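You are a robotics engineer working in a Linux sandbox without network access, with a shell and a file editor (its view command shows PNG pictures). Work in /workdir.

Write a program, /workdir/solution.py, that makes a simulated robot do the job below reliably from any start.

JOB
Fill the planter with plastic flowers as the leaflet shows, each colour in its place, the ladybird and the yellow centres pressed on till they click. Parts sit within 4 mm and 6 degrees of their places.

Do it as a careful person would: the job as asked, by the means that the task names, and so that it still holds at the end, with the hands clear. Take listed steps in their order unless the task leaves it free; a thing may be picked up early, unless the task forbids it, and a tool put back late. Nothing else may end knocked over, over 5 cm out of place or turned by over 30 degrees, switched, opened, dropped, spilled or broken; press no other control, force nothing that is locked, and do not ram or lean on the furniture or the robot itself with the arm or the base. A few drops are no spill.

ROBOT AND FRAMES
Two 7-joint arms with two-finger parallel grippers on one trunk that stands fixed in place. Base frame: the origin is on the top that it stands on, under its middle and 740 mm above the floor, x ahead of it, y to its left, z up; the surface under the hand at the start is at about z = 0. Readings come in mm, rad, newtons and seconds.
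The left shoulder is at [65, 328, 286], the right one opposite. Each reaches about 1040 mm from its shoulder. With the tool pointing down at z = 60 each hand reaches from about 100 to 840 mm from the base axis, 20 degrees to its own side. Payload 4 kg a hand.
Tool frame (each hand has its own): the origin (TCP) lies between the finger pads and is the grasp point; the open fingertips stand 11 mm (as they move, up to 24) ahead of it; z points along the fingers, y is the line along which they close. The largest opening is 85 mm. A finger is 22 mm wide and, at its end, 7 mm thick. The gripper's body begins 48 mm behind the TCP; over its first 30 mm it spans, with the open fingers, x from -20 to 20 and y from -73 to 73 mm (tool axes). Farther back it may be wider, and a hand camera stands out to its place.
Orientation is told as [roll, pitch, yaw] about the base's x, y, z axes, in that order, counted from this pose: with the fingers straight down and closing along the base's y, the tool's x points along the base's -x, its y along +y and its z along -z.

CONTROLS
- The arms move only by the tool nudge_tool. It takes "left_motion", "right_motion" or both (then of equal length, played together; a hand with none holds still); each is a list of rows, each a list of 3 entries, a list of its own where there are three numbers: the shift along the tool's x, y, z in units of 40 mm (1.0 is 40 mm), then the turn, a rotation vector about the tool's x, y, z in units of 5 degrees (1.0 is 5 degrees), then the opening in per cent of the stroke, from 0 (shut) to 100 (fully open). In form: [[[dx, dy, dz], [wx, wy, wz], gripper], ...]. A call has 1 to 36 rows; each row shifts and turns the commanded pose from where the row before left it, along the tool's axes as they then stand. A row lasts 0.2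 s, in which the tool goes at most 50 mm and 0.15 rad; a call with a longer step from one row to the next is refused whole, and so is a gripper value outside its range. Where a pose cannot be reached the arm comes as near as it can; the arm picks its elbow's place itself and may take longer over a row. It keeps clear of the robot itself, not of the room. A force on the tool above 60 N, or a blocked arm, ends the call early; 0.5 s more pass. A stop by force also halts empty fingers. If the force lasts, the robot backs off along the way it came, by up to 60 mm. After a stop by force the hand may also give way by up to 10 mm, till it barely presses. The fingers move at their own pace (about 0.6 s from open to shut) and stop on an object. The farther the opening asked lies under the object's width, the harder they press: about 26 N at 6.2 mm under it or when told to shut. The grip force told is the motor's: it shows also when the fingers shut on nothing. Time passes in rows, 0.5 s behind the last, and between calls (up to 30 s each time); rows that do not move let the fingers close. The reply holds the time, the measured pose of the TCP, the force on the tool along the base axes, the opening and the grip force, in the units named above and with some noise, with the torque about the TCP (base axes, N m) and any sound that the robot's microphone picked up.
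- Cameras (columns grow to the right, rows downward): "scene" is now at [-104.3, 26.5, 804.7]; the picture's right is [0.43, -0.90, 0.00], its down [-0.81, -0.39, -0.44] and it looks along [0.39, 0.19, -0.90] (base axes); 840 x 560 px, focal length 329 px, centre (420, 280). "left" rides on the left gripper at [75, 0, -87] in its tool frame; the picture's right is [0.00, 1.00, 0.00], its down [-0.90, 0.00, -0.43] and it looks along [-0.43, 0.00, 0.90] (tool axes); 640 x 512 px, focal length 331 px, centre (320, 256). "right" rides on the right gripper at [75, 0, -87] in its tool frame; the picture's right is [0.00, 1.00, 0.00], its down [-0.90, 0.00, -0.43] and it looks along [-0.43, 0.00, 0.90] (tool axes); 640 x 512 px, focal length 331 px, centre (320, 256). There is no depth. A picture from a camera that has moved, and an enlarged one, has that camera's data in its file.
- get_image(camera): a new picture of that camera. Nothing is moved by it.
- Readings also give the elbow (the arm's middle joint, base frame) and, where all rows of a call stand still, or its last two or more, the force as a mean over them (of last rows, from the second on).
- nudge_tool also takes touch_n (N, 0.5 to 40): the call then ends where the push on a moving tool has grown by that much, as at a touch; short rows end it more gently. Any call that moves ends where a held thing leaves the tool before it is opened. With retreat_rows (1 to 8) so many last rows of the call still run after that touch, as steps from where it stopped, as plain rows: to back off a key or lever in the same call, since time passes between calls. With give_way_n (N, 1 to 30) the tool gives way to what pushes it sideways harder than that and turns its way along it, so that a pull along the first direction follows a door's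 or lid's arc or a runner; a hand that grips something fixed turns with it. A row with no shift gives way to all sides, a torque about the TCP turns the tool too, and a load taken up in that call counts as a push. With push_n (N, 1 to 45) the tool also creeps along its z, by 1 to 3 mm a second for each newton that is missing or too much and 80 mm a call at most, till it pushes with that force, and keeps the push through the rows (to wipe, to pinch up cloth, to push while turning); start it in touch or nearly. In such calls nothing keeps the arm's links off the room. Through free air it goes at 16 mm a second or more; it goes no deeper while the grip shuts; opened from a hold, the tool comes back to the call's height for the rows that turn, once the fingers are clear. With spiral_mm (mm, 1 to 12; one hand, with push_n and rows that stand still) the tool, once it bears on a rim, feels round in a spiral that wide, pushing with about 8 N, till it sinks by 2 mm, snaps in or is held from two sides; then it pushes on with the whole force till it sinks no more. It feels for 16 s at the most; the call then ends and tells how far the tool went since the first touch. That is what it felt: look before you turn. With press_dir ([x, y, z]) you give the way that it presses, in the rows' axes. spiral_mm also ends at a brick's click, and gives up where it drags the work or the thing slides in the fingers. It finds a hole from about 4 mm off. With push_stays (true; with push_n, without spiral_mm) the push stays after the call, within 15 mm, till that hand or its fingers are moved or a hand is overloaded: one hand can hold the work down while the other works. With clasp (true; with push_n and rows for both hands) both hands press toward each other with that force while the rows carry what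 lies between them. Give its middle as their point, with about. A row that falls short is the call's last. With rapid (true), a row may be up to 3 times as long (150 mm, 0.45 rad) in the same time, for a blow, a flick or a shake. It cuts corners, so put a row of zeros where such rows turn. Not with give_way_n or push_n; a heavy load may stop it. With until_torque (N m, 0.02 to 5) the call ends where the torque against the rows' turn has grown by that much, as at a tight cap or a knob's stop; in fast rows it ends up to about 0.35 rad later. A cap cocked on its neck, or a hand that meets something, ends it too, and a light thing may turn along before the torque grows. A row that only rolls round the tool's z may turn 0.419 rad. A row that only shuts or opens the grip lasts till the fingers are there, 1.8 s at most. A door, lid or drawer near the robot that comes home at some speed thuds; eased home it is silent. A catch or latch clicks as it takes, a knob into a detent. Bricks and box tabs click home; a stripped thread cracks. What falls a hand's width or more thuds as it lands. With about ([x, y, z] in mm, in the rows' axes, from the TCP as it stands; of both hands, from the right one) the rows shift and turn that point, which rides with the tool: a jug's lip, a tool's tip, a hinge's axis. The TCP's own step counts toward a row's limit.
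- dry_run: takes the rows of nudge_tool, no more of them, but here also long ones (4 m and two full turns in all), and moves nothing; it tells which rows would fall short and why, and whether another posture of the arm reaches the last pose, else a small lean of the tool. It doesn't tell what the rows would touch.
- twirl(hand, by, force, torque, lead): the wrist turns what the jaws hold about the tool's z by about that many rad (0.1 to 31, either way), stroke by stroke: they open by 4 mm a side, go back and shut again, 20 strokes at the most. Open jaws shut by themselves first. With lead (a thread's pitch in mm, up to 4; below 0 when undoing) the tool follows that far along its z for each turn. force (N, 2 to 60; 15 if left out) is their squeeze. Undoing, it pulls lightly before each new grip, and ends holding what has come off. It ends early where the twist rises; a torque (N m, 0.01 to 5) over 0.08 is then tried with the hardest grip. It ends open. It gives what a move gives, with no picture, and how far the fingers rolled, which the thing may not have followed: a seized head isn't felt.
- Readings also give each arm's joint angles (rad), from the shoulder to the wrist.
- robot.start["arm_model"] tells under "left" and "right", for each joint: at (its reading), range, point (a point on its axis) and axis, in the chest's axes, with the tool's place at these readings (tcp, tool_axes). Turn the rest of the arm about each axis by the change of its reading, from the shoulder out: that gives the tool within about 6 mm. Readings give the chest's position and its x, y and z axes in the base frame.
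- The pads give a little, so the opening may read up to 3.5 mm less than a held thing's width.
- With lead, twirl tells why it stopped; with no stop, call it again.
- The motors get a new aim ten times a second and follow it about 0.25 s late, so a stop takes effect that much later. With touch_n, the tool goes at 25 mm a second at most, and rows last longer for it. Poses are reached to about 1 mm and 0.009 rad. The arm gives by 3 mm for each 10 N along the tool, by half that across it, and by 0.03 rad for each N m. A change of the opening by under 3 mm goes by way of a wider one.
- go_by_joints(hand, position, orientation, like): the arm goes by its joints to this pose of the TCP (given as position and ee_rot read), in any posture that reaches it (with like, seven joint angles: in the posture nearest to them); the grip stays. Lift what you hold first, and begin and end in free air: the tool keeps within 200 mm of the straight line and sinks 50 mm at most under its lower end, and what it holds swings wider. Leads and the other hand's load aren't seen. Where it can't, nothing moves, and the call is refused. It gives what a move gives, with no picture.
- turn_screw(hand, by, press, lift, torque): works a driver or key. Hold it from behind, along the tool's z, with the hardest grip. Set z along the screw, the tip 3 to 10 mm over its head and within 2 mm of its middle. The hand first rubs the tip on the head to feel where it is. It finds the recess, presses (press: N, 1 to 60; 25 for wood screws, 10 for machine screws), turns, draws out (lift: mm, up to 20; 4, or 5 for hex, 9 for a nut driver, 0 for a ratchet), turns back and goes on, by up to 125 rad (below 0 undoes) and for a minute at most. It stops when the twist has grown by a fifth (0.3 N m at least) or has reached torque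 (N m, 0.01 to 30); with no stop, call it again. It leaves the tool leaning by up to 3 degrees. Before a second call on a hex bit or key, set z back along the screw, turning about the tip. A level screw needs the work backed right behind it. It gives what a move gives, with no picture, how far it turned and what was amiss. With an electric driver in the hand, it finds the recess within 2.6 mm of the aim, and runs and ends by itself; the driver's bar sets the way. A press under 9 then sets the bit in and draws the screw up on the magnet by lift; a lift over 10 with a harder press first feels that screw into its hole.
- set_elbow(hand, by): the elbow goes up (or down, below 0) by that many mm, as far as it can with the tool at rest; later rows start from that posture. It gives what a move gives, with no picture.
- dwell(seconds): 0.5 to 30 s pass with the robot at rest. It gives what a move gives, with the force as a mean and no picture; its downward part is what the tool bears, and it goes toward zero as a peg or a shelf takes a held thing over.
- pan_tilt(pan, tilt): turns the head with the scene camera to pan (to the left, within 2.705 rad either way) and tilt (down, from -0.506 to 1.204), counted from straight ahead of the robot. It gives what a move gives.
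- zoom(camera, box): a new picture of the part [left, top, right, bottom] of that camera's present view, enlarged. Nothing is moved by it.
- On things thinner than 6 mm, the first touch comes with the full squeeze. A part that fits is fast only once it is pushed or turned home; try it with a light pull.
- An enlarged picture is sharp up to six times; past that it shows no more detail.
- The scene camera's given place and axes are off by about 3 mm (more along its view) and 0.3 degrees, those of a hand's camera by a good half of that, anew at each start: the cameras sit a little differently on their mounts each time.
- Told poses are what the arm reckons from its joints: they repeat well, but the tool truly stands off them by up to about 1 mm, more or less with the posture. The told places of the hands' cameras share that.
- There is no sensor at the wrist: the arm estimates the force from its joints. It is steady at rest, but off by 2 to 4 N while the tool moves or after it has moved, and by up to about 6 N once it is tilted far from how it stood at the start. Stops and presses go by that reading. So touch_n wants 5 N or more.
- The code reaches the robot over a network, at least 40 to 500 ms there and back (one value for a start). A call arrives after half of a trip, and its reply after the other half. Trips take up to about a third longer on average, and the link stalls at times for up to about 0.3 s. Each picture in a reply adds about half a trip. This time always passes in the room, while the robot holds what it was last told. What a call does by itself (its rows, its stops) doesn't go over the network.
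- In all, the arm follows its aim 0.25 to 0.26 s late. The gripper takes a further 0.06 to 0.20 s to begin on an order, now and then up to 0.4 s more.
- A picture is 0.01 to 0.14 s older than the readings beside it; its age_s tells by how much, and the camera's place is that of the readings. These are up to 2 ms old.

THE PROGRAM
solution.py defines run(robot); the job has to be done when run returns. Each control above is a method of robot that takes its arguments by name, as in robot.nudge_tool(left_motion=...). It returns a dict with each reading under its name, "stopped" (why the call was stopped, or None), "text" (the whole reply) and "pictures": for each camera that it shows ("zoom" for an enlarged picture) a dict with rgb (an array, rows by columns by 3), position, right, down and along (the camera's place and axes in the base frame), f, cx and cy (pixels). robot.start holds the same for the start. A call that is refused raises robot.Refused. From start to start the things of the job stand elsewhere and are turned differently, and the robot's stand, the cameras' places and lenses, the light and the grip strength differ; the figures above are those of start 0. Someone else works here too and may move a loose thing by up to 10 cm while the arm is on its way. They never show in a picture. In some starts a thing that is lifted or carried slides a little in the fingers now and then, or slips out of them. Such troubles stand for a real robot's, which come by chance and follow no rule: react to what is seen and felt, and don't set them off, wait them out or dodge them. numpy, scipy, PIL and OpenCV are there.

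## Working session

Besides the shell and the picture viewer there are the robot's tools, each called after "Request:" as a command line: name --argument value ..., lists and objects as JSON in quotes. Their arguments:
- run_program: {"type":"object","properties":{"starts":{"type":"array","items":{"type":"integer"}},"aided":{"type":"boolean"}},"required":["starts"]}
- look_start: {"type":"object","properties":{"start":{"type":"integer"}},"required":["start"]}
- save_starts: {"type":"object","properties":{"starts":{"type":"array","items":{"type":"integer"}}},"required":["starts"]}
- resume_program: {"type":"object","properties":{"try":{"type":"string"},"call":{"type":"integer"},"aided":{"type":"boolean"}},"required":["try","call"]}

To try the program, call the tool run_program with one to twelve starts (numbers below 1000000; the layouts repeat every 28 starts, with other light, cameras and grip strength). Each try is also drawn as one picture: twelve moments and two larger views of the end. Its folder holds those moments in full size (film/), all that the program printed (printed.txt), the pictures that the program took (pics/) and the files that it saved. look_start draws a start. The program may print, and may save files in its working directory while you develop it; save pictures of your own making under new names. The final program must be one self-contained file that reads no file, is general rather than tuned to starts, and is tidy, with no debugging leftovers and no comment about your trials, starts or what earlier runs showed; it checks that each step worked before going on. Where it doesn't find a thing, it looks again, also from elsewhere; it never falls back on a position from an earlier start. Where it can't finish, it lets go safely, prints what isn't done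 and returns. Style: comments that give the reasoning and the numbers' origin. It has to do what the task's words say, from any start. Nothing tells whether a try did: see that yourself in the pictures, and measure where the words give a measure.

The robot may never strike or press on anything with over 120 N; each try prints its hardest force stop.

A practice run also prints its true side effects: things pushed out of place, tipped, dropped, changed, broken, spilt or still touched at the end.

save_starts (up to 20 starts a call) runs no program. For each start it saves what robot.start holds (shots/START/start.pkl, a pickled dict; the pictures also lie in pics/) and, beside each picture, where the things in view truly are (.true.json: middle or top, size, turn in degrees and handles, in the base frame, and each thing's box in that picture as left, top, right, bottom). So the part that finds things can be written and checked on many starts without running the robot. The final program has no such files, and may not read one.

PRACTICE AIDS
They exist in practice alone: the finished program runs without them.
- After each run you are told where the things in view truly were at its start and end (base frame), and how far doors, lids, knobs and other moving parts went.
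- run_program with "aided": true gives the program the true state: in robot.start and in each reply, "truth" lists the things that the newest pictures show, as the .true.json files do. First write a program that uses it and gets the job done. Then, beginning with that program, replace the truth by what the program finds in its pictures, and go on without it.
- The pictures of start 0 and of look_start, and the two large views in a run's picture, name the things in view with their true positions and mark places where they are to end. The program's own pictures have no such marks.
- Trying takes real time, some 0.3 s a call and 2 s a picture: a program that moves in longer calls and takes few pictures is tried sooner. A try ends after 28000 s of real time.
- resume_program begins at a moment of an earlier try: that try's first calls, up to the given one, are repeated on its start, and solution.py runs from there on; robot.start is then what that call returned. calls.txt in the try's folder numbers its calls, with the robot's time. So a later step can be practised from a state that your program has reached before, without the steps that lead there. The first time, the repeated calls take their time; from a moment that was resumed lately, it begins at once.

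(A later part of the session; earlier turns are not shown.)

```bash
cd /workdir && cat src/e_arm.py src/g_pilot.py
```

```text
# ---------------------------------------------------------------- the robot

STROKE = 85.0
TOUCH = 7.0  # N; the force reading wanders by up to 4 N on the move
CAMERA_ON_TOOL = pose_of([75.0, 0.0, -87.2], np.array([[0, 1, 0], [-0.9026, 0, -0.4305],
                                                        [-0.4305, 0, 0.9026]]).T)
WRIST_TURN = 2.85  # the last joint ends at 3.05 rad either way
# The robot keeps its arms apart. Within about 12 mm, dry_run stops where these balls on the hand
# (x, y, z, radius) would touch the other arm's links.
HAND_BALLS = np.array([[0, 0, 10, 31], [0, 50, -55, 32], [0, -50, -55, 32], [0, 0, -100, 59],
                       [75, 0, -123, 36], [50, 0, -160, 36], [50, 0, -200, 36]]
                      + [[0, 0, z, 47] for z in range(-140, -330, -30)], float)
LINK_RADIUS = 48.0


def fingertips(opening):
    """How far the fingertips stand ahead of the TCP, as felt on the table."""
    return float(np.interp(opening, [19, 35, 51, 68, 85], [24.4, 23.4, 21.2, 17.2, 11.4]))


def finger_boxes(opening):
    """Pads, finger backs, links and palm, as ranges along the tool's x, y and z."""
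    tip, half = fingertips(opening), opening / 2
    knuckles = 64 + 9 * opening / STROKE
    boxes = [((-20, 20), (-knuckles, knuckles), (-75, -48))]
    for side in (-1, 1):
        for x, inner, outer, back, front in [(11, 0, 7.5, 38, 0), (8, 7, 14, 45, 16),
                                             (20, 1, 16, 70, 37), (14, 14, 33, 70, 43)]:
            boxes.append(((-x, x), (side * (half + inner), side * (half + outer)),
                          (tip - back, tip - front)))
    return boxes


@functools.lru_cache(maxsize=None)
def hand_points(opening):
    """Points over the faces that the hand can turn down: fingers, body, camera, wrist."""
    boxes = finger_boxes(opening) + [((-38, 38), (-42, 42), (-90, -75)),
                                     ((58, 102), (-20, 20), (-130, -72)),
                                     ((0, 102), (-48, 48), (-220, -130))]
    faces = [lathe([(48, z) for z in range(-360, -129, 23)], sides=20),
             lathe([(57, -130), (57, -110), (57, -90), (48, -90)], sides=48)]
    for box in boxes:
        spacing = 6 if box[2][1] > -100 else 14
        xs, ys, zs = (np.linspace(a, b, int(abs(b - a) / spacing) + 2) for a, b in box)
        faces += [block(xs, ys, zs[-1:]), block(xs[[0, -1]], ys, zs)]
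    return np.vstack(faces)


class Camera:
    """Takes whole pictures, and enlarged ones of a place in the room."""

    def __init__(self, robot, name):
        self.robot, self.name, self.mount = robot, name, np.zeros(6)
        self.lens = View(robot.start["pictures"][name])

    def develop(self, picture):
        return View(picture, self.mount)

    def whole(self):
        view = self.develop(self.robot.get_image(camera=self.name)["pictures"][self.name])
        self.lens.told = view.told
        return view

    def enlarged(self, points, margin):
        self.lens.remount(self.mount)
        points = np.reshape(points, (-1, 3))
        pixels, size = self.lens.project(points), self.lens.size
        extent = np.ptp(pixels, axis=0) + 2 * margin * self.lens.scale(points.mean(axis=0))
        half = size / 2 * np.clip((extent / size).max(), 1 / 6, 1)  # sharp up to six times
        middle = np.clip((pixels.min(axis=0) + pixels.max(axis=0)) / 2, half, size - half)
        box = [int(round(edge)) for edge in (*(middle - half), *(middle + half))]
        return self.develop(self.robot.zoom(camera=self.name, box=box)["pictures"]["zoom"])


class Arm(Camera):
    """An arm with its gripper and hand camera. It is kept elbow up, in an upright plane
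    through its base, so that only the hand ever comes near the things on the table."""

    def __init__(self, robot, name):
        super().__init__(robot, name)
        start = robot.start
        model = start["arm_model"][name]
        chest = pose_of(start["chest position"], np.array(start["chest axes"]).T)
        joints, tcp = carry(chest, model["point"]), carry(chest, model["tcp"])
        self.shoulder = np.array([*joints[0, :2], joints[1, 2]])
        self.upper, self.fore = norm(joints[3] - joints[1]), norm(joints[5] - joints[3])
        self.hand = norm(tcp - joints[5])
        self.sense = math.copysign(1, model["axis"][0][2])  # the two arms are mirrored
        self.bends = model["range"][3][1] - 0.04, model["range"][5][1] - 0.1
        self.opening, self.calibrated, self.parked = STROKE, False, False
        self.part = self.grip = None  # what it holds, and its pose in the tool's frame
        self.neighbour = None  # points along the other arm, when that is parked
        self.balked = []  # poses that it set out for and did not get to
        self.sounds = ""
        self.note(start)
        self.aim = self.pose  # rows count from the commanded pose, which is not told

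    def note(self, reply):
        angles = Rotation.from_euler("xyz", reply[f"{self.name}_ee_rot"])
        self.pose = pose_of(reply[f"{self.name}_position"], angles.as_matrix() @ FINGERS_DOWN)
        self.width = reply[f"{self.name}_grip_width"]
        self.elbow = np.array(reply[f"{self.name}_elbow"])
        self.stopped = reply["stopped"]
        self.sounds += f" {reply.get('heard') or ''}".rstrip()
        log_reply(self, reply)  #DBG

    def develop(self, picture):
        view = View(picture, self.mount)
        view.tool = view.told @ inverse(CAMERA_ON_TOOL)
        palm, *fingers = (block(*box) for box in finger_boxes(self.width))
        view.hide([palm - UP * 6, *fingers], view.tool)  # the palm's near edge is bevelled
        return view

    def enlarged(self, points, margin):
        self.lens.told = self.pose @ CAMERA_ON_TOOL
        return super().enlarged(points, margin)

    def polar(self, tool):
        """The wrist's azimuth and radius about the base, the TCP's height, the tool's turn
        from 'camera outward', and its lean."""
        wrist = tool[:3, 3] - self.hand * tool[:3, 2] - self.shoulder
        yaw = bearing(tool[:3, 1]) - math.pi / 2
        return np.array([bearing(wrist), norm(wrist[:2]), tool[2, 3],
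                         wrap(yaw - bearing(wrist) - math.pi), math.atan2(tool[2, 0], -tool[2, 2])])

    def from_polar(self, azimuth, radius, z, twist, lean):
        axes = tool_axes(azimuth + twist + math.pi, lean)
        x, y, _ = self.shoulder + radius * heading(azimuth) + self.hand * axes[:, 2]
        return pose_of([x, y, z], axes)

    def radii(self, z, lean):
        """The wrist's least and greatest radius with the TCP at this height."""
        rise = z + self.hand * math.cos(lean) - self.shoulder[2]
        spans = [self.upper ** 2 + self.fore ** 2 + 2 * self.upper * self.fore * math.cos(bend)
                 for bend in (self.bends[0], 0.3)]
        near, far = (math.sqrt(max(span - rise ** 2, 0)) for span in spans)
        return max(near, 140.0), far  # at 120 mm the hand meets the arm's own base

    def posture(self, tool):
        """The elbow-up joint angles for the pose."""
        azimuth, radius, z, _, lean = self.polar(tool)
        rise = z + self.hand * math.cos(lean) - self.shoulder[2]
        elbow = math.acos(np.clip((radius ** 2 + rise ** 2 - self.upper ** 2 - self.fore ** 2)
                                  / (2 * self.upper * self.fore), -1, 1))
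        shoulder = math.atan2(radius, rise) - math.atan2(self.fore * math.sin(elbow),
                                                         self.upper + self.fore * math.cos(elbow))
        wrist = (turn(UP * azimuth) @ turn([0, shoulder + elbow, 0])).T @ tool[:3, :3]
        return [self.sense * azimuth, shoulder, 0.0, elbow,
                -self.sense * math.atan2(wrist[1, 2], wrist[0, 2]), tilt_of(wrist),
                self.sense * math.atan2(wrist[2, 1], wrist[2, 0])]

    def spine(self):
        """Points along its base, across its shoulder joint and up its upper arm."""
        across = 30 * heading(self.polar(self.pose)[0] + math.pi / 2)
        ends = self.shoulder * [1, 1, 0], self.shoulder + across, self.shoulder - across, self.elbow
        return np.vstack([np.linspace(self.shoulder, end, 16) for end in ends])

    def berth(self, tool):
        """How much further than it must the hand is from the other arm, at best."""
        if self.neighbour is None:
            return np.inf
        gaps = cdist(carry(tool, HAND_BALLS[:, :3]), self.neighbour) - HAND_BALLS[:, 3:]
        return gaps.min() - LINK_RADIUS + 8

    def dread(self, tool):
        """The cost of heading again for where it did not get to."""
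        return misgiving(sum(norm((pose - tool)[:3, 3]) < 70 and turned_alike(pose, tool)
                             for pose in self.balked))

    def leeway(self, tool):
        """By about how many mm the pose is within the joints' ranges, off the wrist's dead
        centre and clear of the other arm; below 0 if it is not."""
        azimuth, radius, z, twist, lean = self.polar(tool)
        near, far = self.radii(z, lean)
        room = min(radius - near, far - radius,
                   self.hand * min(WRIST_TURN - abs(twist), 2.6 - abs(azimuth)))
        if room < 0:
            return room
        swivel, bend, roll = self.posture(tool)[4:]
        spare = min(2.0 - abs(swivel), bend - 0.2, self.bends[1] - bend, WRIST_TURN - abs(roll))
        return min(room, self.hand * spare, self.berth(tool) / 2.5)

    def reaches(self, tool):
        return self.leeway(tool) >= 0

    def play(self, rows, **options):
        grip = 100 * self.opening / STROKE
        rows = [[(shift / 40).tolist(), (np.degrees(twist) / 5).tolist(), grip]
                for shift, twist in rows]
        self.note(self.robot.nudge_tool(**{f"{self.name}_motion": rows}, **options))

    def rest(self, rows=1, **options):
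        self.play([(np.zeros(3), np.zeros(3))] * rows, **options)

    def set_opening(self, opening):
        self.opening = float(np.clip(opening, 0, STROKE))
        self.rest()

    def slide(self, target, step=30.0, **options):
        """Goes straight to the pose, at most `step` mm a row. False if it was stopped."""
        start, shift = self.aim, target[:3, 3] - self.aim[:3, 3]
        twist = turn_vector(start[:3, :3].T @ target[:3, :3])
        count = min(math.ceil(max(norm(shift) / step, norm(twist) / 0.12, 1)), 36)
        self.play([((start[:3, :3] @ turn(twist * k / count)).T @ shift / count, twist / count)
                   for k in range(count)], **options)
        done = 1.0
        if self.stopped:
            done = (self.pose[:3, 3] - start[:3, 3]) @ shift / max(shift @ shift, 1e-6)
        self.aim = pose_of(start[:3, 3] + done * shift,
                           start[:3, :3] @ turn(twist * np.clip(done, 0, 1)))
        return not self.stopped

    def move(self, target, step=30.0):
        """A straight move through free air. A press leaves the commanded pose deeper than
        the tool, so the move after it falls short and is made up for."""
        if self.slide(target, step) and norm(self.pose[:3, 3] - target[:3, 3]) > 2:
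            self.aim = pose_of(self.pose[:3, 3], self.aim[:3, :3])
            self.slide(target, step)
        self.check_arrival(target)

    def check_arrival(self, target):
        if self.stopped or norm(self.pose[:3, 3] - target[:3, 3]) > 5:
            self.aim, reason = self.pose, self.stopped or "it fell short"
            if not self.stopped and self.berth(self.pose) < 30:  # held off by the other arm
                away = heading(bearing(self.pose[:3, 3] - self.neighbour[0]))
                self.slide(shifted(self.aim, 20 * (away + UP)), 5.0, touch_n=TOUCH)
            raise Setback(f"the {self.name} arm did not arrive ({reason})")

    def settle(self, target, point):
        """Moves, then corrects until `point` (tool frame) is level within 0.5 mm of its aim.
        The joints stick in steps as small as that, so each correction includes a bob."""
        self.move(target, 15.0)
        for _ in range(4):
            error = (carry(target, point) - carry(self.pose, point)) * [1, 1, 0]
            if norm(error) < 0.5:
                break
            self.slide(shifted(self.aim, 0.6 * error + UP * 5))
            self.slide(shifted(self.aim, UP * -5), 2.5)

    def swing(self, target):
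        """Goes to the pose by the joints. False if the robot refuses."""
        angles = Rotation.from_matrix(target[:3, :3] @ FINGERS_DOWN).as_euler("xyz")
        try:
            self.note(self.robot.go_by_joints(hand=self.name, position=target[:3, 3].tolist(),
                                              orientation=angles.tolist(),
                                              like=[float(q) for q in self.posture(target)]))
        except self.robot.Refused:
            log('SWING REFUSED')  #DBG
            return False
        self.aim = target
        self.check_arrival(target)
        return True

    def has_dropped(self):
        """The thinnest thing that it carries is a stem of 9 mm."""
        return self.part is not None and self.width < 4


# ---------------------------------------------------------------- getting about

PARK_HEIGHT = 420.0  # the fingers clear the leaflets' top edges, which are at 260 mm
CEILING = 560.0  # with the fingers down, the arms hardly reach higher


class Pilot:
    """Moves the arms between places. Only one of them is ever over the table."""

    def __init__(self, arms, table):
        self.arms, self.table = arms, table

    @staticmethod
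    def climbs(arm, tool):
        """A function that lists, for a height z, the ways up to it from this pose. The hand rises
        as far as the arm reaches, or backs out along its fingers; from there it straightens and
        draws in, if need be swerving away from the other arm. Each way is its two corners."""
        exits = []
        for way, most in [(UP, CEILING), (tool[:3, 2] / tool[2, 2], 150)]:
            blocked = (rise for rise in np.arange(10, most, 10)
                       if not arm.reaches(shifted(tool, way * rise)))
            exits.append((way, next(blocked, most) - 10))

        @functools.lru_cache(maxsize=None)
        def up_to(z):
            ways = []
            for swerve, (way, rise) in itertools.product((1, 0.85), exits):
                top = shifted(tool, way * min(rise, z - tool[2, 3]))
                offset, twist = top[:2, 3] - arm.shoulder[:2], np.clip(arm.polar(top)[3], -2.7, 2.7)
                stops = [np.array([swerve * bearing(offset), radius, z, twist, 0.0])
                         for radius in (norm(offset), *range(200, 740, 10))]
                stops.sort(key=lambda stop: abs(stop[1] - norm(offset)))
                roomy = (stop for stop in stops if arm.leeway(arm.from_polar(*stop)) > 10)
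                ways.append([arm.polar(top), next(roomy, stops[0])])
            return ways

        return up_to

    def route(self, arm, target, maps):
        """The lowest way up, across and down. Returns its corners in polar terms, or None."""
        points = hand_points(round(arm.width))
        if arm.part:
            points = np.vstack([points, carry(arm.grip, arm.part.kind.corners[::5])])

        def clear(corners):
            way = (arm.from_polar(*stop) for a, b in zip(corners, corners[1:]) for stop in
                   np.linspace(a, b, 2 + int(np.abs(b - a) @ [a[1], 1, 0, 100, 300] / 20)))
            return all(intrusion(maps[margin], carry(tool, points)) < -12 and arm.berth(tool) > -2
                       for tool in way)

        ups, downs = self.climbs(arm, arm.pose), self.climbs(arm, target)
        near = np.abs(arm.polar(target) - arm.polar(arm.pose)) @ [1, 0.003, 0, 1, 1] < 0.4
        # A way that begins or ends in a tight place is as tight. And whatever the map says of
        # the place where the hand is, it can rise from there.
        for margin, stuck in [(margin, False) for margin in MARGINS[::-1]] + [(MARGINS[0], True)]:
            for z in np.arange(max(arm.pose[2, 3] + 90 * stuck, target[2, 3]), CEILING, 15):
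                direct = [ups(z)[0][0], downs(z)[0][0]]
                if near and clear(direct):
                    return direct
                up = ups(z)[0] if stuck else next(filter(clear, ups(z)), None)
                down = up and next(filter(clear, downs(z)), None)
                if down:
                    arc = np.array([up[1], up[1], down[1], down[1]])
                    for radius in (np.inf, 450):  # a smaller arc keeps further from the walls
                        arc[1:3, 1] = np.minimum(arc[1:3, 1], radius)
                        if clear(arc):
                            return [up[0], *arc, down[0]]
        return None

    def travel(self, arm, target, descend=True):
        """Takes the tool over everything to above the target, and then down to it."""
        for other in self.arms:
            if other is not arm:
                self.park(other)
        try:
            self.follow(arm, self.route(arm, target, self.table.heights()))
            if descend:
                arm.move(target)
        except Setback:
            if not (arm.part and arm.stopped):  # a slip is no fault of the way
                arm.balked.append(target)
            raise

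    @staticmethod
    def follow(arm, corners):
        if not corners:
            raise Setback("there is no clear way")
        arm.parked = False
        if corners[0][2] > arm.pose[2, 3] + 3:
            arm.move(arm.from_polar(*corners[0]))
        # Short swings keep close to the planned arc, and restore the elbow-up posture. Near the
        # robot's own body a swing is refused sooner than a straight move falls short.
        for a, b in zip(corners, corners[1:]):
            azimuth, radius, z, twist, lean = np.abs(b - a)
            hops = max(azimuth / 1.2, (radius + z) / 200, twist / 6, lean / 0.47)
            stops = np.linspace(a, b, math.ceil(hops - 0.02) + 1)
            for start, stop in zip(stops, stops[1:]):
                tool = arm.from_polar(*stop)
                if not (arm.reaches(tool) and arm.swing(tool)):
                    steps = 2 + int(np.abs(stop - start) @ [3, 0, 0, 0.7, 0])
                    for step in np.linspace(start, stop, steps)[1:]:
                        arm.move(arm.from_polar(*step))

    def parking(self, arm):
        """Out to its own side and back, where it hides little and leaves the other arm room.
        On the way there its camera, 102 mm further out, has to pass the side wall."""
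        radius = np.clip(arm.shoulder[1] - self.table.corner()[1] - 165, 195, 450)
        return np.array([math.copysign(2.2, arm.shoulder[1]), radius, PARK_HEIGHT, 0.0, 0.0])

    def park(self, arm):
        if not arm.parked:
            self.travel(arm, arm.from_polar(*self.parking(arm)), descend=False)
            arm.parked = True

    def draw_in(self):
        """Nothing is mapped at first, so both arms draw in and rise above the leaflets."""
        for arm in self.arms:
            azimuth, radius, _, twist, lean = arm.polar(arm.pose)
            arm.move(arm.from_polar(azimuth, min(radius, 380), PARK_HEIGHT, twist, lean))

    def park_both(self):
        for arm, other in itertools.permutations(self.arms):
            stop, parking = arm.polar(arm.pose), self.parking(arm)
            drawn_in = [[stop[0], *parking[1:]]] * int(parking[1] < stop[1])
            if not all(arm.swing(arm.from_polar(*corner)) for corner in [*drawn_in, parking]):
                self.follow(arm, [arm.polar(arm.pose), parking])
            arm.parked, other.neighbour = True, arm.spine()

    def hover(self, arm, place, yaw, height=150.0, aside=0.0):
        """Brings the hand as nearly as it can to this height over a place, to look at it.
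        Standing `aside` toward the camera's side makes the view more slanting."""
        maps = self.table.heights()
        points = np.vstack([hand_points(round(arm.width)), hand_points(STROKE)])
        options = []
        for off, z, ahead in itertools.product(CLOCK, (0, 60, 150), (0, 60, 120)):
            axes = tool_axes(yaw + off)
            stop = arm.polar(pose_of(place + UP * (height + z) + (aside - ahead) * axes[:, 0], axes))
            radius = stop[1]
            stop[1] = np.clip(radius, *np.add(arm.radii(stop[2], 0), [1, -1]))
            if abs(stop[1] - radius) < 100:
                tool = arm.from_polar(*stop)
                cost = 20 * abs(off) + z + ahead + abs(stop[1] - radius) + 10 * arm.dread(tool)
                options.append((cost, tool))
        for _, tool in sorted(options, key=lambda option: option[0]):
            if (arm.reaches(tool) and intrusion(maps[20], carry(tool, points)) < -15
                    and self.route(arm, tool, maps)):
                return self.travel(arm, tool)
        raise Setback("there is nowhere to look at it from")
```

```bash
cd /workdir && cat src/i_plan.py
```

```text
# ---------------------------------------------------------------- choosing grips

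GAP = 9.0  # the fingers open this much wider than the part
PAD = 11.0  # half a finger's width
PALM = 26.0  # half the palm's width, plus a stem tip's radius and as much to spare
CROWDING = {0: np.inf, 2: 12.0, 6: 4.0, 12: 1.0, 20: 0.0}  # cost of each clearance
DETOUR = 14.0  # cost of setting a part down on the way to its seat
HOPELESS = 250.0  # a cost that only repeated failures add up to
LEANS = np.radians([0, 5, -5, 10, -10, 15, -15, 20, -20, 26, -26, 34, -34, 40, -40])
# To right a fallen part the hand leans further, until its body or its camera nears the table.
STEEP_LEANS = np.radians([0, 15, -15, 30, -30, -40, 45, -48, 52, -55, 60, 67])

OVER_FLOWERS = 182.0  # a part at this height clears the finished flowers

Hold = namedtuple("Hold", "arm tool width")


def is_upright(pose):
    return tilt_of(pose) < 0.1


def grips_on(part):
    """Tool poses and widths that grip the part as it lies, closing on a level line."""
    kind, pose = part.kind, part.pose
    handles = [carry(pose, handle) for handle in kind.handles[:1 if is_upright(pose) else None]]
    if math.sin(tilt_of(pose)) < 0.1:
        yaws = [bearing(pose[:3, :3] @ heading(spin)) for spin in kind.spins]
    else:
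        yaws = bearing(pose[:3, 2]) + np.array([0, math.pi])
    for points, yaw in itertools.product(handles, yaws):
        across = points @ heading(yaw + math.pi / 2)
        corner = sum(points[np.abs(across - end) < 0.3].mean(axis=0)
                     for end in (across.min(), across.max())) / 2
        corner[2] = max(kind.bottom(pose) + 2, corner[2] - (14 if is_upright(pose) else 7))
        for lean in LEANS if is_upright(pose) else STEEP_LEANS:
            # The more a pad leans, the nearer its lowest corner comes to the part's middle.
            axes, side = tool_axes(yaw, lean), math.copysign(1, lean)
            offset = max(PAD * (1 - abs(lean) / (math.pi / 4)), -3)
            if kind is COLLAR and is_upright(pose) and abs(lean) > 0.2:
                # Held further up the pads' edge, it lets its stem pass the palm at less lean.
                passing = PALM + PAD + 1 - (TALL.height - STEM_STEP - 2) * abs(math.sin(lean))
                offset = max(offset, passing / math.cos(lean))
            on_tool = [-side * PAD, 0, fingertips(np.ptp(across))]
            yield (pose_of(corner + side * offset * heading(yaw) - axes @ on_tool, axes),
                   np.ptp(across))


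def lean_of(tool):
    return math.pi - tilt_of(tool)


def reluctance(failed, arm, tool):
    """The cost of trying again much as in the holds that failed."""
    same_arm = [hold.tool for hold in failed if hold.arm is arm]
    return len(same_arm) ** 2 + misgiving(sum(turned_alike(pose, tool) for pose in same_arm))


class Planner:
    """Weighs the ways to bring a part to one seat, as the table is now."""

    def __init__(self, arms, table, seat, part):
        self.arms, self.table, self.seat = arms, table, seat
        self.maps = table.heights([part] + [other for other in table.seats
                                            if other.hole == seat.hole and seat.filled])
        self.seat_maps = table.heights([part] + [other for other in table.seats
                                                 if other.hole == seat.hole])
        self.weighed = {}

    @staticmethod
    def strain(arm, tool, width, maps, rise):
        """Cost of working at this pose; the arm must be able to go straight up from it."""
        leeway = min(arm.leeway(shifted(tool, UP * z)) for z in (-3, rise))
        if leeway < 0:
            return np.inf
        room = clearance(maps, carry(tool, hand_points(round(width + GAP))))
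        twist = arm.polar(tool)[3] / WRIST_TURN
        return CROWDING[room] + max(3 - leeway / 3, 0) + 0.4 * twist ** 2 + arm.dread(tool)

    def passes_stem(self, tool):
        """Whether the tip of the seat's stem stays short of the palm or beside it."""
        seat = self.seat
        tip = carry(inverse(tool) @ self.table.planter @ seat.place, UP * seat.depth)
        return seat.kind is not COLLAR or abs(tip[0]) > PALM - 1

    def viewpoint(self, arm, tool):
        """For a tool pose at the seat, the pose from which the camera sees the seat's entry
        past the held part; None if the arm has no room for that."""
        seat, planter = self.seat, self.table.planter
        if seat.kind not in ON_STEMS:
            backs = (shifted(tool, UP * seat.depth - back * tool[:3, 2]) for back in (45, 35))
            return next(filter(arm.reaches, backs), None)
        # Rays that slope by less than 0.4 to the fingers pass any part. The best one crosses
        # the row a little off the vertical: no green lies behind the tip, and an error in
        # height hardly shows as a shift.
        tool = shifted(tool, UP * (OVER_FLOWERS - seat.place[2, 3]))
        rays = block([-0.26, -0.08, 0.1], [-0.25, 0, 0.25], [1]) @ tool[:3, :3].T
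        rays /= -rays[:, 2:]
        along, across, _ = np.abs(rays @ planter[:3, :3]).T
        to_tip = carry(planter @ seat.place, UP * seat.depth) - (tool @ CAMERA_ON_TOOL)[:3, 3]
        for ray in rays[np.argsort(np.hypot(along, across - 0.3))]:
            there = shifted(tool, to_tip + ray * to_tip[2])
            if arm.reaches(there) and intrusion(self.maps[6], carry(there, hand_points(50))) < -12:
                return there
        return None

    def at_seat(self, arm, grip, width):
        """The cost of seating a part that is held so, and its best turn about its axis."""
        seat, options = self.seat, []
        rise = OVER_FLOWERS - seat.place[2, 3] + 10
        for yaw in seat.kind.alike() if arm.calibrated or seat.attempts > 3 else []:
            tool = self.table.planter @ seat.place @ upright([0, 0, 0], yaw) @ inverse(grip)
            if lean_of(tool) < 0.82 and self.passes_stem(tool):
                # Seen along the row, the stems would hide one another.
                along = abs(tool[:3, 0] @ self.table.planter[:3, 0])
                cost = self.strain(arm, tool, width, self.seat_maps, rise)
                cost += 2 * along ** 4 + 12 * lean_of(tool) + reluctance(seat.failed, arm, tool)
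                options.append((cost, yaw, tool))
        best = np.inf, 0.0
        for cost, yaw, tool in sorted(options, key=lambda option: option[0]):
            there = self.viewpoint(arm, tool) if cost < best[0] else None
            if there is not None:
                best = min(best, (cost + max(3 - arm.leeway(there) / 3, 0), yaw))
        return best

    def onward(self, hold, part):
        """The cost of what follows a grip: seating the part, or setting it down once more."""
        grip = inverse(hold.tool) @ part.pose
        detour = DETOUR + 12 * (lean_of(grip) + 0.45 * (part.kind is COLLAR))
        if is_upright(part.pose):  # a detour that has not helped is not worth repeating
            detour += DETOUR * np.clip(self.seat.attempts - 1, 0, 3)
        else:
            detour += 20 + 20 * lean_of(grip)
            if part.kind not in STEMS:  # leaning the other way rights it by up to 0.9 rad more
                return detour + DETOUR * (lean_of(grip) - 0.9 > part.kind.tipping)
        key = (hold.arm, round(norm(grip[:3, 3]) / 5),
               *grip[:3, 0 if part.kind.folds else 2:3].round(2).ravel())
        if key not in self.weighed:
            self.weighed[key] = self.at_seat(hold.arm, grip, hold.width)[0]
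        return min(self.weighed[key], detour)

    def best_hold(self, part):
        """The cheapest way to pick the part up, and its cost."""
        options = []
        for arm, (tool, width) in itertools.product(self.arms, grips_on(part)):
            cost = self.strain(arm, tool, width, self.maps, 70) + 4 * lean_of(tool)
            cost += 0.8 if arm.parked else 0.1 * abs(arm.polar(tool)[3] - arm.polar(arm.pose)[3])
            cost += reluctance(part.failed, arm, tool)
            options.append((cost, Hold(arm, tool, width)))
        best, least = None, np.inf
        for cost, hold in sorted(options, key=lambda option: option[0]):
            if cost < least and cost + self.onward(hold, part) < least:
                best, least = hold, cost + self.onward(hold, part)
        return best, least

    def best_drag(self, part):
        """The arm, the pose of its shut fingers on the part, and the shift that frees the part."""
        corners = carry(part.pose, part.kind.corners)
        top = np.array([*part.middle()[:2], corners[:, 2].max()])
        corners[:, 2] = corners[:, 2].min() + 3
        presses = []
        for arm, yaw, lean in itertools.product(self.arms, np.arange(24) * math.pi / 12, LEANS):
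            axes = tool_axes(yaw, lean)
            tool = pose_of(top - axes @ [-np.sign(lean) * PAD / 2, 0, fingertips(0)], axes)
            presses.append((self.strain(arm, tool, -GAP, self.maps, 70) + 20 * abs(lean), arm, tool))
        options = []
        for length, angle in itertools.product((25, 45), CLOCK):
            shift = length * heading(angle)
            if any(intrusion(self.maps[2], corners + shift * k) > 0 for k in (0.33, 0.67, 1)):
                continue
            onward = self.best_hold(Part(part.kind, part.colour, shifted(part.pose, shift)))[1]
            for cost, arm, tool in sorted(presses, key=lambda press: press[0])[:8]:
                cost += self.strain(arm, shifted(tool, shift), -GAP, self.maps, 70)
                options.append((cost + min(onward, HOPELESS) - length / 40, arm, tool, shift))
        cost, *drag = min(options, default=[np.inf], key=lambda option: option[0])
        if cost == np.inf:
            raise Setback("it lies where the fingers cannot get at it")
        return drag

    def free_places(self, arm):
        """Some bare places well ahead of the robot, near the planter and the hand."""
        table = self.table
        room = cv2.distanceTransform((self.maps[20] == 0).astype(np.uint8), cv2.DIST_L2, 5) * CELL
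        places = table.ground[::4, ::4].reshape(-1, 3)
        places = places[(pick(room, cells_of(places)) > 25) & (places[:, 0] > 170)]
        costs = (np.linalg.norm(places - table.planter[:3, 3], axis=1)
                 + 0.5 * np.linalg.norm(places - arm.pose[:3, 3], axis=1)
                 - 4 * np.minimum(pick(room, cells_of(places)), 60))
        chosen = []
        for place in places[np.argsort(costs)]:
            if all(norm(place - other) > 90 for other in chosen) and table.holds(place, 90):
                chosen.append(place)
        return chosen[:10]

    def best_rest(self, arm):
        """Where and how to set down what the arm holds, so that it is easiest to go on from.
        Returns the tool's pose and the pose in which the part should come to rest."""
        kind, axis = arm.part.kind, arm.grip[:3, 2]
        righting = math.atan2(axis[0], -axis[2])  # the lean at which the part is upright
        hand, places = hand_points(round(arm.width + GAP)), self.free_places(arm)
        options = []
        for lean in [righting] if abs(righting) < 0.7 else STEEP_LEANS:
            tilt = abs(wrap(righting - lean))
            tool = pose_of([0, 0, 0], tool_axes(0, lean))
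            held = tool @ arm.grip
            height = max(-kind.bottom(held), 2 - carry(tool, hand)[:, 2].min())
            tool[:3, 3] = -kind.middle(held) * [1, 1, 0] + UP * height
            # It ends upright, on its side or, from 100 degrees on, on its rounded top.
            quarters = (tilt + 0.07 > kind.tipping) + (tilt > 1.75 and kind not in STEMS)
            settling = quarters * math.pi / 2 - tilt
            axes = turn(settling * heading(bearing(held[:3, 2]) + math.pi / 2)) @ held[:3, :3]
            drop = height + kind.bottom(held) + (kind.height / 2 + 40 * quarters) * abs(settling)
            for (rank, place), yaw in itertools.product(enumerate(places), CLOCK):
                there = upright(place, yaw)
                cost = self.strain(arm, there @ tool, arm.width, self.maps, 70)
                options.append((cost + 0.4 * rank + 0.3 * drop + 4 * tilt + 30 * quarters,
                                there @ tool, there @ kind.resting(axes, np.zeros(3))))
        best, least = None, np.inf
        for cost, tool, rest in sorted(options, key=lambda option: option[0])[:40]:
            if cost + 2 + 6 * (kind is COLLAR) < least:
                cost += min(self.best_hold(Part(kind, arm.part.colour, rest))[1], HOPELESS)
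                if cost < least:
                    best, least = (tool, rest), cost
        if best is None:
            raise Setback("there is nowhere to set it down")
        return best
```

```bash
cd /workdir && cat src/j_job.py src/z_debug.py; cat build.sh S.sh
```

```text
# ---------------------------------------------------------------- the job

PRESSES = (10, 14, 19, 25)  # N; the gentlest that snaps a cap on leaves it least strained
# A part that catches stands 7 mm high or more; the grip's height is known to about 3 mm.
HEIGHT_SLACK = 4.5
TURN_SLACK = math.radians(3.5)  # the job allows 6 degrees, and the pictures are good to one
PECKS = np.vstack([np.zeros(3), lathe([(0.9, 0)], sides=6)[[0, 3, 1, 4, 2, 5]],
                   lathe([(1.6, 0)], sides=8)])  # a lead-in takes a part from about 0.7 mm off
ATTEMPTS = 14


class Job:
    def __init__(self, robot):
        self.arms = [Arm(robot, "left"), Arm(robot, "right")]
        self.table = Table(self.arms)
        self.pilot = Pilot(self.arms, self.table)
        self.scout = Scout(robot, self.pilot)
        self.setbacks = Setback, robot.Refused
        self.bound_for = self.first_grip = self.first_fit = self.first_width = None

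    def planner(self, seat, part):
        return Planner(self.arms, self.table, seat, part)

    # ------------------------------------------------------------ picking up

    def approach(self, seat, part):
        """Looks at the part and at what is round it from above."""
        hold, _ = self.planner(seat, part).best_hold(part)
        arm = hold.arm if hold else min(self.arms, key=lambda a: norm(a.shoulder - part.middle()))
        yaw = yaw_of(hold.tool) if hold else bearing(part.middle() - arm.shoulder)
        if part.fallen:
            self.scout.examine(arm, part)
        self.pilot.hover(arm, carry(part.pose, part.kind.handles[0].mean(axis=0)), yaw + math.pi)
        if is_upright(part.pose):
            self.scout.sight(arm, part, 14)
        self.scout.scan(arm, self.scout.look(arm))

    def drag(self, seat, part):
        """Draws a part out of a tight place, with the shut fingers pressing lightly on its top."""
        arm, tool, shift = self.planner(seat, part).best_drag(part)
        log('DRAG', arm.name, np.degrees(arm.polar(tool)[3:]).round(), shift)  #DBG
        arm.set_opening(0)
        self.pilot.travel(arm, shifted(tool, UP * 10))
        arm.slide(shifted(tool, UP * -4), 1.0, touch_n=TOUCH)
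        arm.slide(shifted(arm.aim, shift), 4.0, push_n=TOUCH, press_dir=(-tool[2, :3]).tolist())
        part.pose, part.fallen, part.failed = shifted(part.pose, shift), True, []
        arm.aim = pose_of(arm.pose[:3, 3], tool[:3, :3])
        arm.move(shifted(arm.aim, UP * 40), 10.0)

    def grasp(self, seat, part):
        """Closes the fingers on the part where it is. Returns the arm."""
        kind = part.kind
        hold, cost = self.planner(seat, part).best_hold(part)
        if cost > HOPELESS:
            if not seat.filled:
                self.drag(seat, part)
            raise Setback("the fingers could not get at it")
        arm, tool, width = hold
        log('choose', hold.arm.name, np.degrees(hold.arm.polar(hold.tool)[3:]).round(), 'cost %.1f' % cost)  #DBG
        part.failed.append(hold)
        grip = inverse(tool) @ part.pose
        fingers = carry(tool, hand_points(round(width + GAP)))[:, 2].min()
        hover = UP * (carry(part.pose, kind.corners)[:, 2].max() - fingers + 18)
        arm.set_opening(width + GAP)
        self.pilot.travel(arm, shifted(tool, hover))
        if is_upright(part.pose) and not seat.filled:
            self.scout.sight(arm, part, 8)
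            tool = part.pose @ inverse(grip)
            arm.move(shifted(tool, hover))
        if not arm.slide(tool, 5.0, touch_n=TOUCH) and arm.pose[2, 3] > tool[2, 3] + 2:
            raise Setback("the fingers met something")
        arm.set_opening(0)
        if abs(arm.width + 1 - width) > 4.5:
            arm.set_opening(width + GAP)
            part.fallen = True
            raise Setback("the fingers did not get hold of it")
        part.failed.pop()
        if part in self.table.parts:
            self.table.parts.remove(part)
        arm.part, arm.grip, self.bound_for = part, inverse(arm.pose) @ part.pose, seat
        arm.grip[1, 3] = grip[1, 3]  # the closing fingers centre it
        log('grip', arm.grip[:3, 3], arm.width)  #DBG
        self.first_grip, self.first_fit, self.first_width = arm.grip, arm.grip, arm.width
        if kind not in STEMS:
            # The closing fingers may turn it, but they do not lift or tip it.
            self.first_fit, _ = self.fit_in_hand(arm)
            spin = yaw_of(inverse(arm.grip) @ self.first_fit) if is_upright(part.pose) else 0.0
            arm.grip = self.first_grip = arm.grip @ upright([0, 0, 0], spin)
            arm.grip[1, 3] = self.first_fit[1, 3]
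        return arm

    def fit_in_hand(self, arm):
        """The held part's pose in the tool's frame, as the hand camera shows it."""
        kind, colour = arm.part.kind, arm.part.colour
        view = self.scout.look(arm, carry(arm.pose @ self.first_grip, kind.corners), 10)
        guess = view.tool @ self.first_grip
        closing, axis = view.tool[:3, 1], guess[:3, 2]
        axes = np.column_stack([np.cross(closing, axis), closing, axis])
        doubt = [0.3, 0.5, 4, 0.01, 0.06, 0] if kind in STEMS else [1, 0.5, 2, 0.01, 0.03, 0.15]
        held_at = np.clip(carry(inverse(self.first_grip), UP * 15)[2], 0, kind.height)
        fits = []
        for spin in (0, 0.25, -0.25, 0.5, -0.5) if kind.folds > 1 else [0]:
            fits.append(refine([view], kind, colour, guess @ upright([0, 0, 0], spin), doubt,
                               reach=6.0, axes=axes, pivot=UP * held_at))
            if fits[-1][1] > 0.9:
                break
        pose, share = max(fits, key=lambda result: result[1])
        if kind is LADYBIRD:
            pose, _ = face_ladybird(view, pose)
        log_fit('hold', view, kind, pose, share)  #DBG
        return inverse(view.tool) @ pose, share

    def check_hold(self, arm):
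        """Follows the part if it slides in the fingers; returns how far it has since the last
        check. Only the change from the first picture counts, so errors of the model cancel."""
        if arm.has_dropped():
            raise Setback("it slipped out of the fingers")
        kind = arm.part.kind
        seen, share = self.fit_in_hand(arm)
        if share < kind.trust or abs(arm.width - self.first_width) > 3.5:
            arm.part.fallen = True
            raise Setback("it is no longer between the pads")
        before, arm.grip = arm.grip, seen @ inverse(self.first_fit) @ self.first_grip
        slid = np.linalg.norm(carry(arm.grip, kind.corners) - carry(before, kind.corners), axis=1)
        change = inverse(self.first_grip) @ arm.grip
        log('   in hand', pp(change), 'slid %.1f share %.2f' % (slid.max(), share), arm.width)  #DBG
        # A turn about its own axis leaves it held as well as before.
        if kind not in STEMS and norm(change[:3, 3]) + 20 * tilt_of(change) > 6:
            arm.part.fallen = True
            raise Setback("it has slid too far in the fingers")
        return slid.max()

    # ------------------------------------------------------------ setting down

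    def release(self, arm):
        part, arm.part = arm.part, None
        part.pose = arm.pose @ arm.grip
        arm.set_opening(arm.width + GAP)
        return part

    def unload(self, arm):
        """Sets down what the hand holds, or looks for it if it has slipped out."""
        seat = self.bound_for
        if arm.part and arm.stopped:
            arm.rest(3)  # lets emptied fingers close
        if arm.has_dropped():
            part = self.release(arm)
            log('DROPPED', pp(part.pose))  #DBG
            if apart(part.pose, self.table.planter @ seat.place) < 4:
                seat.filled = True  # most likely, and it is inspected next
                return
            self.scout.lose(part)
            self.pilot.hover(arm, part.middle() * [1, 1, 0], yaw_of(arm.pose) + math.pi, 300)
            arm.set_opening(STROKE)
            self.scout.scan(arm, self.scout.look(arm))
        elif arm.part:
            tool, rest = self.planner(seat, arm.part).best_rest(arm)
            log('SET DOWN', pp(rest), np.degrees(arm.polar(tool)[3:]).round())  #DBG
            self.pilot.travel(arm, shifted(tool, UP * 20))
            arm.slide(shifted(tool, UP * -0.5), 2.5, touch_n=TOUCH)
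            part = self.release(arm)
            part.fallen |= not is_upright(part.pose)
            part.pose = rest
            self.table.enter(part)
            arm.move(shifted(arm.aim, UP * 60), 10.0)

    # ------------------------------------------------------------ fitting

    def sight_seat(self, arm, seat):
        """Where the hole, the peg or the stem's tip is, seen past the part in the hand."""
        planter = self.table.planter
        entry = carry(planter @ seat.place, UP * seat.depth)
        view = self.scout.look(arm, entry, 20)
        view.hide(seat.kind.pieces, view.tool @ arm.grip)
        if seat.kind in STEMS:
            place = spot_dark(view, HOLE, carry(planter, HOLES[seat.hole]), 9)
            log_fit('hole', view, HOLE, upright(entry if place is None else place), place is not None)  #DBG
        elif seat.kind is LADYBIRD:
            place = spot_dark(view, PEG, carry(planter, PEG_AT), 9)
            log_fit('peg', view, PEG, upright(entry if place is None else place), place is not None)  #DBG
        else:
            # A stem leans by up to a degree in its hole, so only its top tells where to aim.
            stem = seat.stem
            above = stem.height - (6 if seat.kind is CENTRE else 26)
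            pose, _ = locate(view, view.colour("greenish"), stem.pieces,
                             upright(entry - UP * stem.height), 9, grain=0.8, above=above)
            pose, share = refine([view], stem, "green", pose, [2, 2, 0, 0, 0, 0], reach=1.5,
                                 above=max(above, stem.height - 12), spacing=0.4)
            log_fit('tip', view, stem, pose, share)  #DBG
            place = pose[:3, 3] if share > TRUST else None
        if place is None:
            raise Setback("its seat cannot be made out")
        return np.array([*place[:2], entry[2] - seat.depth])

    def seated_tool(self, arm, seat, yaw):
        """The tool's pose with the part that it holds in its seat."""
        return self.table.planter @ seat.place @ upright([0, 0, 0], yaw) @ inverse(arm.grip)

    def put(self, arm, seat):
        """Carries the part to its seat, aims it by sight and pushes it home. Returns False,
        still holding it, if it cannot be seated as it is held."""
        for _ in range(4):
            planner, planter = self.planner(seat, arm.part), self.table.planter
            cost, yaw = planner.at_seat(arm, arm.grip, arm.width)
            if cost == np.inf:
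                return False
            tool = planner.viewpoint(arm, self.seated_tool(arm, seat, yaw))
            above = shifted(tool, UP * max(OVER_FLOWERS - seat.kind.bottom(tool @ arm.grip), 0))
            seat.failed.append(Hold(arm, tool, arm.width))
            if not self.pilot.route(arm, above, self.table.heights()):
                continue
            self.pilot.travel(arm, above)
            slid = self.check_hold(arm)
            self.scout.track_planter(arm)
            moved = np.abs(carry(planter, HOLES) - carry(self.table.planter, HOLES)).max()
            if slid < 4 and moved < 10:
                break
            seat.failed.pop()
        else:
            return False
        arm.move(tool)
        offset = self.sight_seat(arm, seat) - (self.table.planter @ seat.place)[:3, 3]
        for _ in range(3):
            home = shifted(self.seated_tool(arm, seat, yaw), offset)
            if apart(home, arm.pose) > 10:  # across first, then down between the flowers
                arm.move(shifted(home, UP * (arm.aim[2, 3] - home[2, 3])))
            arm.settle(shifted(home, UP * (seat.depth + 6)), arm.grip[:3, 3])
            if self.check_hold(arm) < 1.0:
                break
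        self.push_home(arm, seat, home)
        seat.failed.pop()
        return True

    def push_home(self, arm, seat, home):
        """Lowers the tool to this pose, feeling for the way in, and lets go there."""
        def short():
            return arm.pose[2, 3] - home[2, 3]

        def lower():
            arm.slide(shifted(arm.aim, UP * (home[2, 3] - 1 - arm.aim[2, 3])), 2.5, touch_n=TOUCH)
            log('lowered: short %.1f' % short(), arm.sounds, 'touch' * bool(arm.stopped), (arm.pose[:3, :3].T @ ((arm.pose - home)[:3, 3] * [1, 1, 0])).round(1)[:2])  #DBG
            return short() < HEIGHT_SLACK or snapped() or arm.has_dropped()

        def press(force, **options):
            arm.rest(4, push_n=force, press_dir=(-arm.pose[2, :3]).tolist(), **options)
            arm.aim = pose_of(arm.pose[:3, 3], arm.aim[:3, :3])
            log('pressed', force, options, 'short %.1f' % short(), arm.sounds)  #DBG

        def snapped():
            return arm.sounds.rfind("snap") > arm.sounds.rfind("pop")

        arm.sounds = "snap" * seat.home
        # Friction holds a part that lands on a lead-in or on a stem's shoulder, and a loose stem
        # follows any rubbing on it. So the part is lifted off and tried a little to one side.
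        for aside in PECKS:
            if lower():
                break
            arm.aim = pose_of(arm.pose[:3, 3], arm.aim[:3, :3])
            arm.slide(shifted(home, aside + UP * (short() + 4)), 2.0)
        else:
            press(8, spiral_mm=4)
            if not lower():
                arm.move(shifted(arm.aim, UP * (seat.depth + 25 - short())), 5.0)
                seat.filled = seat.home = False
                raise Setback("it would not go in")
        for force in PRESSES if seat.kind in SNAPS else ():
            if not snapped() and not arm.has_dropped():
                press(force)
        self.release(arm)
        seat.filled, seat.home = True, seat.kind not in SNAPS or snapped()
        arm.move(shifted(arm.aim, UP * {COLLAR: 20, TALL: 70, SHORT: 70}.get(seat.kind, 45)), 10.0)

    def inspect(self, arm, seat):
        """Measures the seated part from where the hand is, and returns it."""
        table = self.table
        kind, goal = seat.kind, table.planter @ seat.place
        view = self.scout.look(arm, carry(goal, kind.corners), 14)
        if kind in (COLLAR, HEAD):
            view.hide([lathe([(4.5, kind.height), (4.5, seat.depth)])], goal)
        for other in table.seats:
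            if other.filled and other.place[2, 3] >= seat.place[2, 3] + kind.height:
                view.hidden |= view.cover(other.kind.pieces, table.planter @ other.place, 2)
        pose, trust = spot(view, kind, seat.colour, goal, 9)
        log_fit('placed', view, kind, pose, trust)  #DBG
        log('   off', pp(inverse(goal) @ pose), 'trust %.2f' % trust)  #DBG
        if trust < kind.trust:
            seat.unseen += 1
            if seat.unseen % 3 == 0:  # it has been sought from both sides
                later = table.seats[table.seats.index(seat) + 1:]
                if any(other.filled and other.hole == seat.hole for other in later):
                    seat.attempts = ATTEMPTS  # it cannot have left, so it is only hidden
                else:
                    seat.filled = seat.home = False
                    self.scout.lose(Part(kind, seat.colour, goal))
            raise Setback("it is not to be seen in its seat")
        twist = wrap(yaw_of(pose) - yaw_of(goal), 2 * math.pi / kind.folds) if kind.folds else 0.0
        seat.unseen, seat.checked = 0, seat.home and abs(twist) < TURN_SLACK
        return Part(kind, seat.colour, pose)

    def correct(self, seat, part):
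        """Grips the part again in its seat, turns it true and pushes it home."""
        log('CORRECT', seat)  #DBG
        arm = self.grasp(seat, part)
        tools = [self.seated_tool(arm, seat, yaw) for yaw in seat.kind.alike()]
        tool = min(tools, key=lambda pose: norm(pose[:3, :3] - arm.pose[:3, :3]))
        if seat.kind.folds:
            arm.slide(shifted(tool, (arm.pose @ arm.grip - tool @ arm.grip)[:3, 3]))
        self.push_home(arm, seat, shifted(arm.aim, UP * (tool[2, 3] - arm.aim[2, 3])))
        return arm

    # ------------------------------------------------------------ the whole job

    def attempt(self, seat):
        """One go at the seat, from whatever state the last one left."""
        for arm in self.arms:
            self.unload(arm)
        if seat.filled:
            top = carry(self.table.planter @ seat.place, UP * seat.kind.height)
            arm = min(self.arms, key=lambda a: (not a.calibrated,
                                                norm(a.shoulder - top) + 250 * a.parked))
            yaw = yaw_of(self.table.planter) + math.pi * (seat.looks + 0.5)
            seat.looks += 1
            self.pilot.hover(arm, top, yaw, 120, aside=70 * (seat.kind is COLLAR))
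            arm.set_opening(STROKE)
            self.scout.track_planter(arm)
        else:
            part = self.scout.find(seat)
            self.approach(seat, part)
            arm = self.grasp(seat, part)
            arm.move(shifted(arm.aim, UP * (55 if part.kind in STEMS else 30)), 12.0)
            if not ((is_upright(part.pose) or part.kind in STEMS) and self.put(arm, seat)):
                return  # the next attempt sets it down where it can be gripped better
        part = self.inspect(arm, seat)
        if not seat.checked:
            self.inspect(self.correct(seat, part), seat)

    def prepare(self):
        """Finds the kit and calibrates the hand cameras. Returns whether the work can begin."""
        for retry in range(4):
            try:
                if not any(arm.parked for arm in self.arms):
                    self.scout.clear_view()
                self.scout.survey()
                log_table(self)  #DBG
                for arm in self.arms:
                    if not arm.calibrated:
                        self.scout.calibrate(arm, retry)
                break
            except self.setbacks as setback:
                print(f"Getting ready: {setback}.")
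                self.arms.reverse()  # one arm's trouble must not hold up the other
        return self.table.planter is not None and any(arm.calibrated for arm in self.arms)

    def work_through(self):
        """Always works on the first seat that is not known to be right. It stops at one that
        stays empty, since the later steps build on the earlier ones."""
        while True:
            seat = next((seat for seat in self.table.seats
                         if not seat.checked and (seat.attempts < ATTEMPTS or not seat.home)), None)
            if seat is None or seat.attempts >= ATTEMPTS:
                return
            seat.attempts += 1
            log('=====', seat, seat.attempts, 'cpu %.0f real %.0f' % (time.process_time(), time.time() - T0))  #DBG
            try:
                self.attempt(seat)
            except self.setbacks as setback:
                print(f"The {seat}: {setback}.")

    def doubt_turns(self):
        """Collars and heads sit loose on their stems, so a knock may have turned them."""
        for seat in self.table.seats:
            if seat.kind.folds:
                seat.checked = False

    def finish(self):
        """Sets down anything still held, takes the hands clear and tells what is left."""
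        for arm, _ in itertools.product(self.arms, range(3)):
            try:
                self.unload(arm)
                self.pilot.park(arm)
            except self.setbacks as setback:
                print(f"Clearing the {arm.name} hand: {setback}.")
        left = [str(seat) for seat in self.table.seats if not seat.checked]
        if left or not self.table.seats:
            print("Not done:", ", ".join(left) or "the whole kit")
        else:
            print("The planter is finished.")
        log_end(self)  #DBG


def run(robot):
    job = Job(robot)
    if job.prepare():
        job.work_through()
        if all(seat.home for seat in job.table.seats):
            job.doubt_turns()
            job.work_through()
    job.finish()


import os, sys, traceback, pickle, time
np.set_printoptions(suppress=True, precision=2, linewidth=200)
LOG = open('log.txt', 'w'); COUNT = [0]; T0 = time.time()
os.makedirs('dbg', exist_ok=True)
def log(*a): print(*a, file=LOG, flush=True)
def pp(T): return '%s yaw %.1f tilt %.1f' % (T[:3, 3].round(2), np.degrees(yaw_of(T)), np.degrees(tilt_of(T)))
def log_reply(arm, r):
    n = arm.name; st = [f.name for f in traceback.extract_stack()[-7:-2]]
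    extra = [l for l in r['text'].split('\n') if l.split(':')[0] not in r or 'sound' in l or 'heard' in l]
    log('  .', n[0], r['time'], '>'.join(s for s in st if s not in ('play', 'run', 'build', '<module>', '_run_code', 'slide')), r[n + '_position'], r[n + '_ee_rot'], 'F', r[n + '_ft_force'], 'w', r[n + '_grip_width'], r[n + '_finger_force'], 'q3', r[n + '_joint angles'][2], (r['stopped'] or '')[:110], extra or '')
def log_fit(tag, view, kind, pose, share):
    COUNT[0] += 1; pieces = getattr(kind, 'pieces', kind)
    log('#%d' % COUNT[0], tag, getattr(kind, 'name', ''), pp(pose), 'share %.2f' % share)
    im = view.rgb.astype(np.uint8).copy(); im[(view.hidden > 0) & (np.indices(view.hidden.shape).sum(0) % 8 == 0)] = (0, 160, 255)
    p, n = outline(view, pieces, pose, 1.0)
    for u in view.project(carry(pose, p)): cv2.circle(im, (int(u[0] * 8), int(u[1] * 8)), 10, (255, 0, 255), -1, cv2.LINE_AA, 3)
    cv2.putText(im, '%s %.2f' % (tag, share), (5, 40), 0, .8, (255, 255, 0), 2)
    cv2.imwrite('dbg_%03d.jpg' % COUNT[0], im[..., ::-1])
def log_table(job):
    t = job.table
    log('planter', pp(t.planter), 'leaflet', pp(t.leaflet), [s.colour for s in sorted(t.seats[9::2], key=lambda s: s.hole)])
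    for p in t.parts: log('  ', p.colour, p.kind.name, pp(p.pose))
    h = t.heights(margins=[2])[2]
    cv2.imwrite('map_%03d.png' % COUNT[0], cv2.applyColorMap(np.clip(np.sqrt(h) * 14, 0, 255).astype(np.uint8), cv2.COLORMAP_JET)[::-1, ::-1])
_print = print
def print(*a, **k):
    if 'file' in k: return _print(*a, **k)
    log('PRINT', *a)
    if str(a[0]).startswith(('Not', 'The planter is fin', 'CRASH')): _print(*(str(x)[:80] for x in a))
def log_end(job):
    sc = job.scout; sc.robot.pan_tilt(pan=float(bearing(job.table.planter[:3, 3] + [160, 0, 0])), tilt=1.0)
    r = sc.robot.get_image(camera='scene'); sc.look(sc.scene)
    v = sc.look(sc.scene, carry(job.table.planter, block((-150, 150), (-30, 30), (0, 160))), 10)
    cv2.imwrite('end.jpg', v.rgb.astype(np.uint8)[..., ::-1]); log_table(job); log('real time', time.time() - T0)
    T = r.get('truth')
    if T:
        pickle.dump(T, open('truth_end.pkl', 'wb'))
_run = run
def run(robot):
    try: _run(robot)
    except Exception as e:
        log(traceback.format_exc()); print('CRASH', repr(e))
#!/bin/bash
# ./build.sh -> solution.py with logging; ./build.sh final -> clean
cd /workdir
if [ "$1" = final ]; then cat src/[a-y]_*.py | grep -v '#DBG' > solution.py; else cat src/[a-z]_*.py $1 > solution.py; fi
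python3 -m py_compile solution.py
#!/bin/bash
# S.sh [NNN] -> event summary of all tries of the newest (or given) run
N=${1:-$(ls runs | tail -1 | cut -c1-3)}
for d in runs/${N}_*; do echo "== $d $(grep 'real time' $d/log.txt | cut -c1-14)"; grep 'PRINT\|DROPPED\|CORRECT\|SET DOWN\|DRAG\|REFUSED' $d/log.txt | uniq -c | cut -c6-130 | sed 's/PRINT The //' | head -${2:-24}; done; date
```

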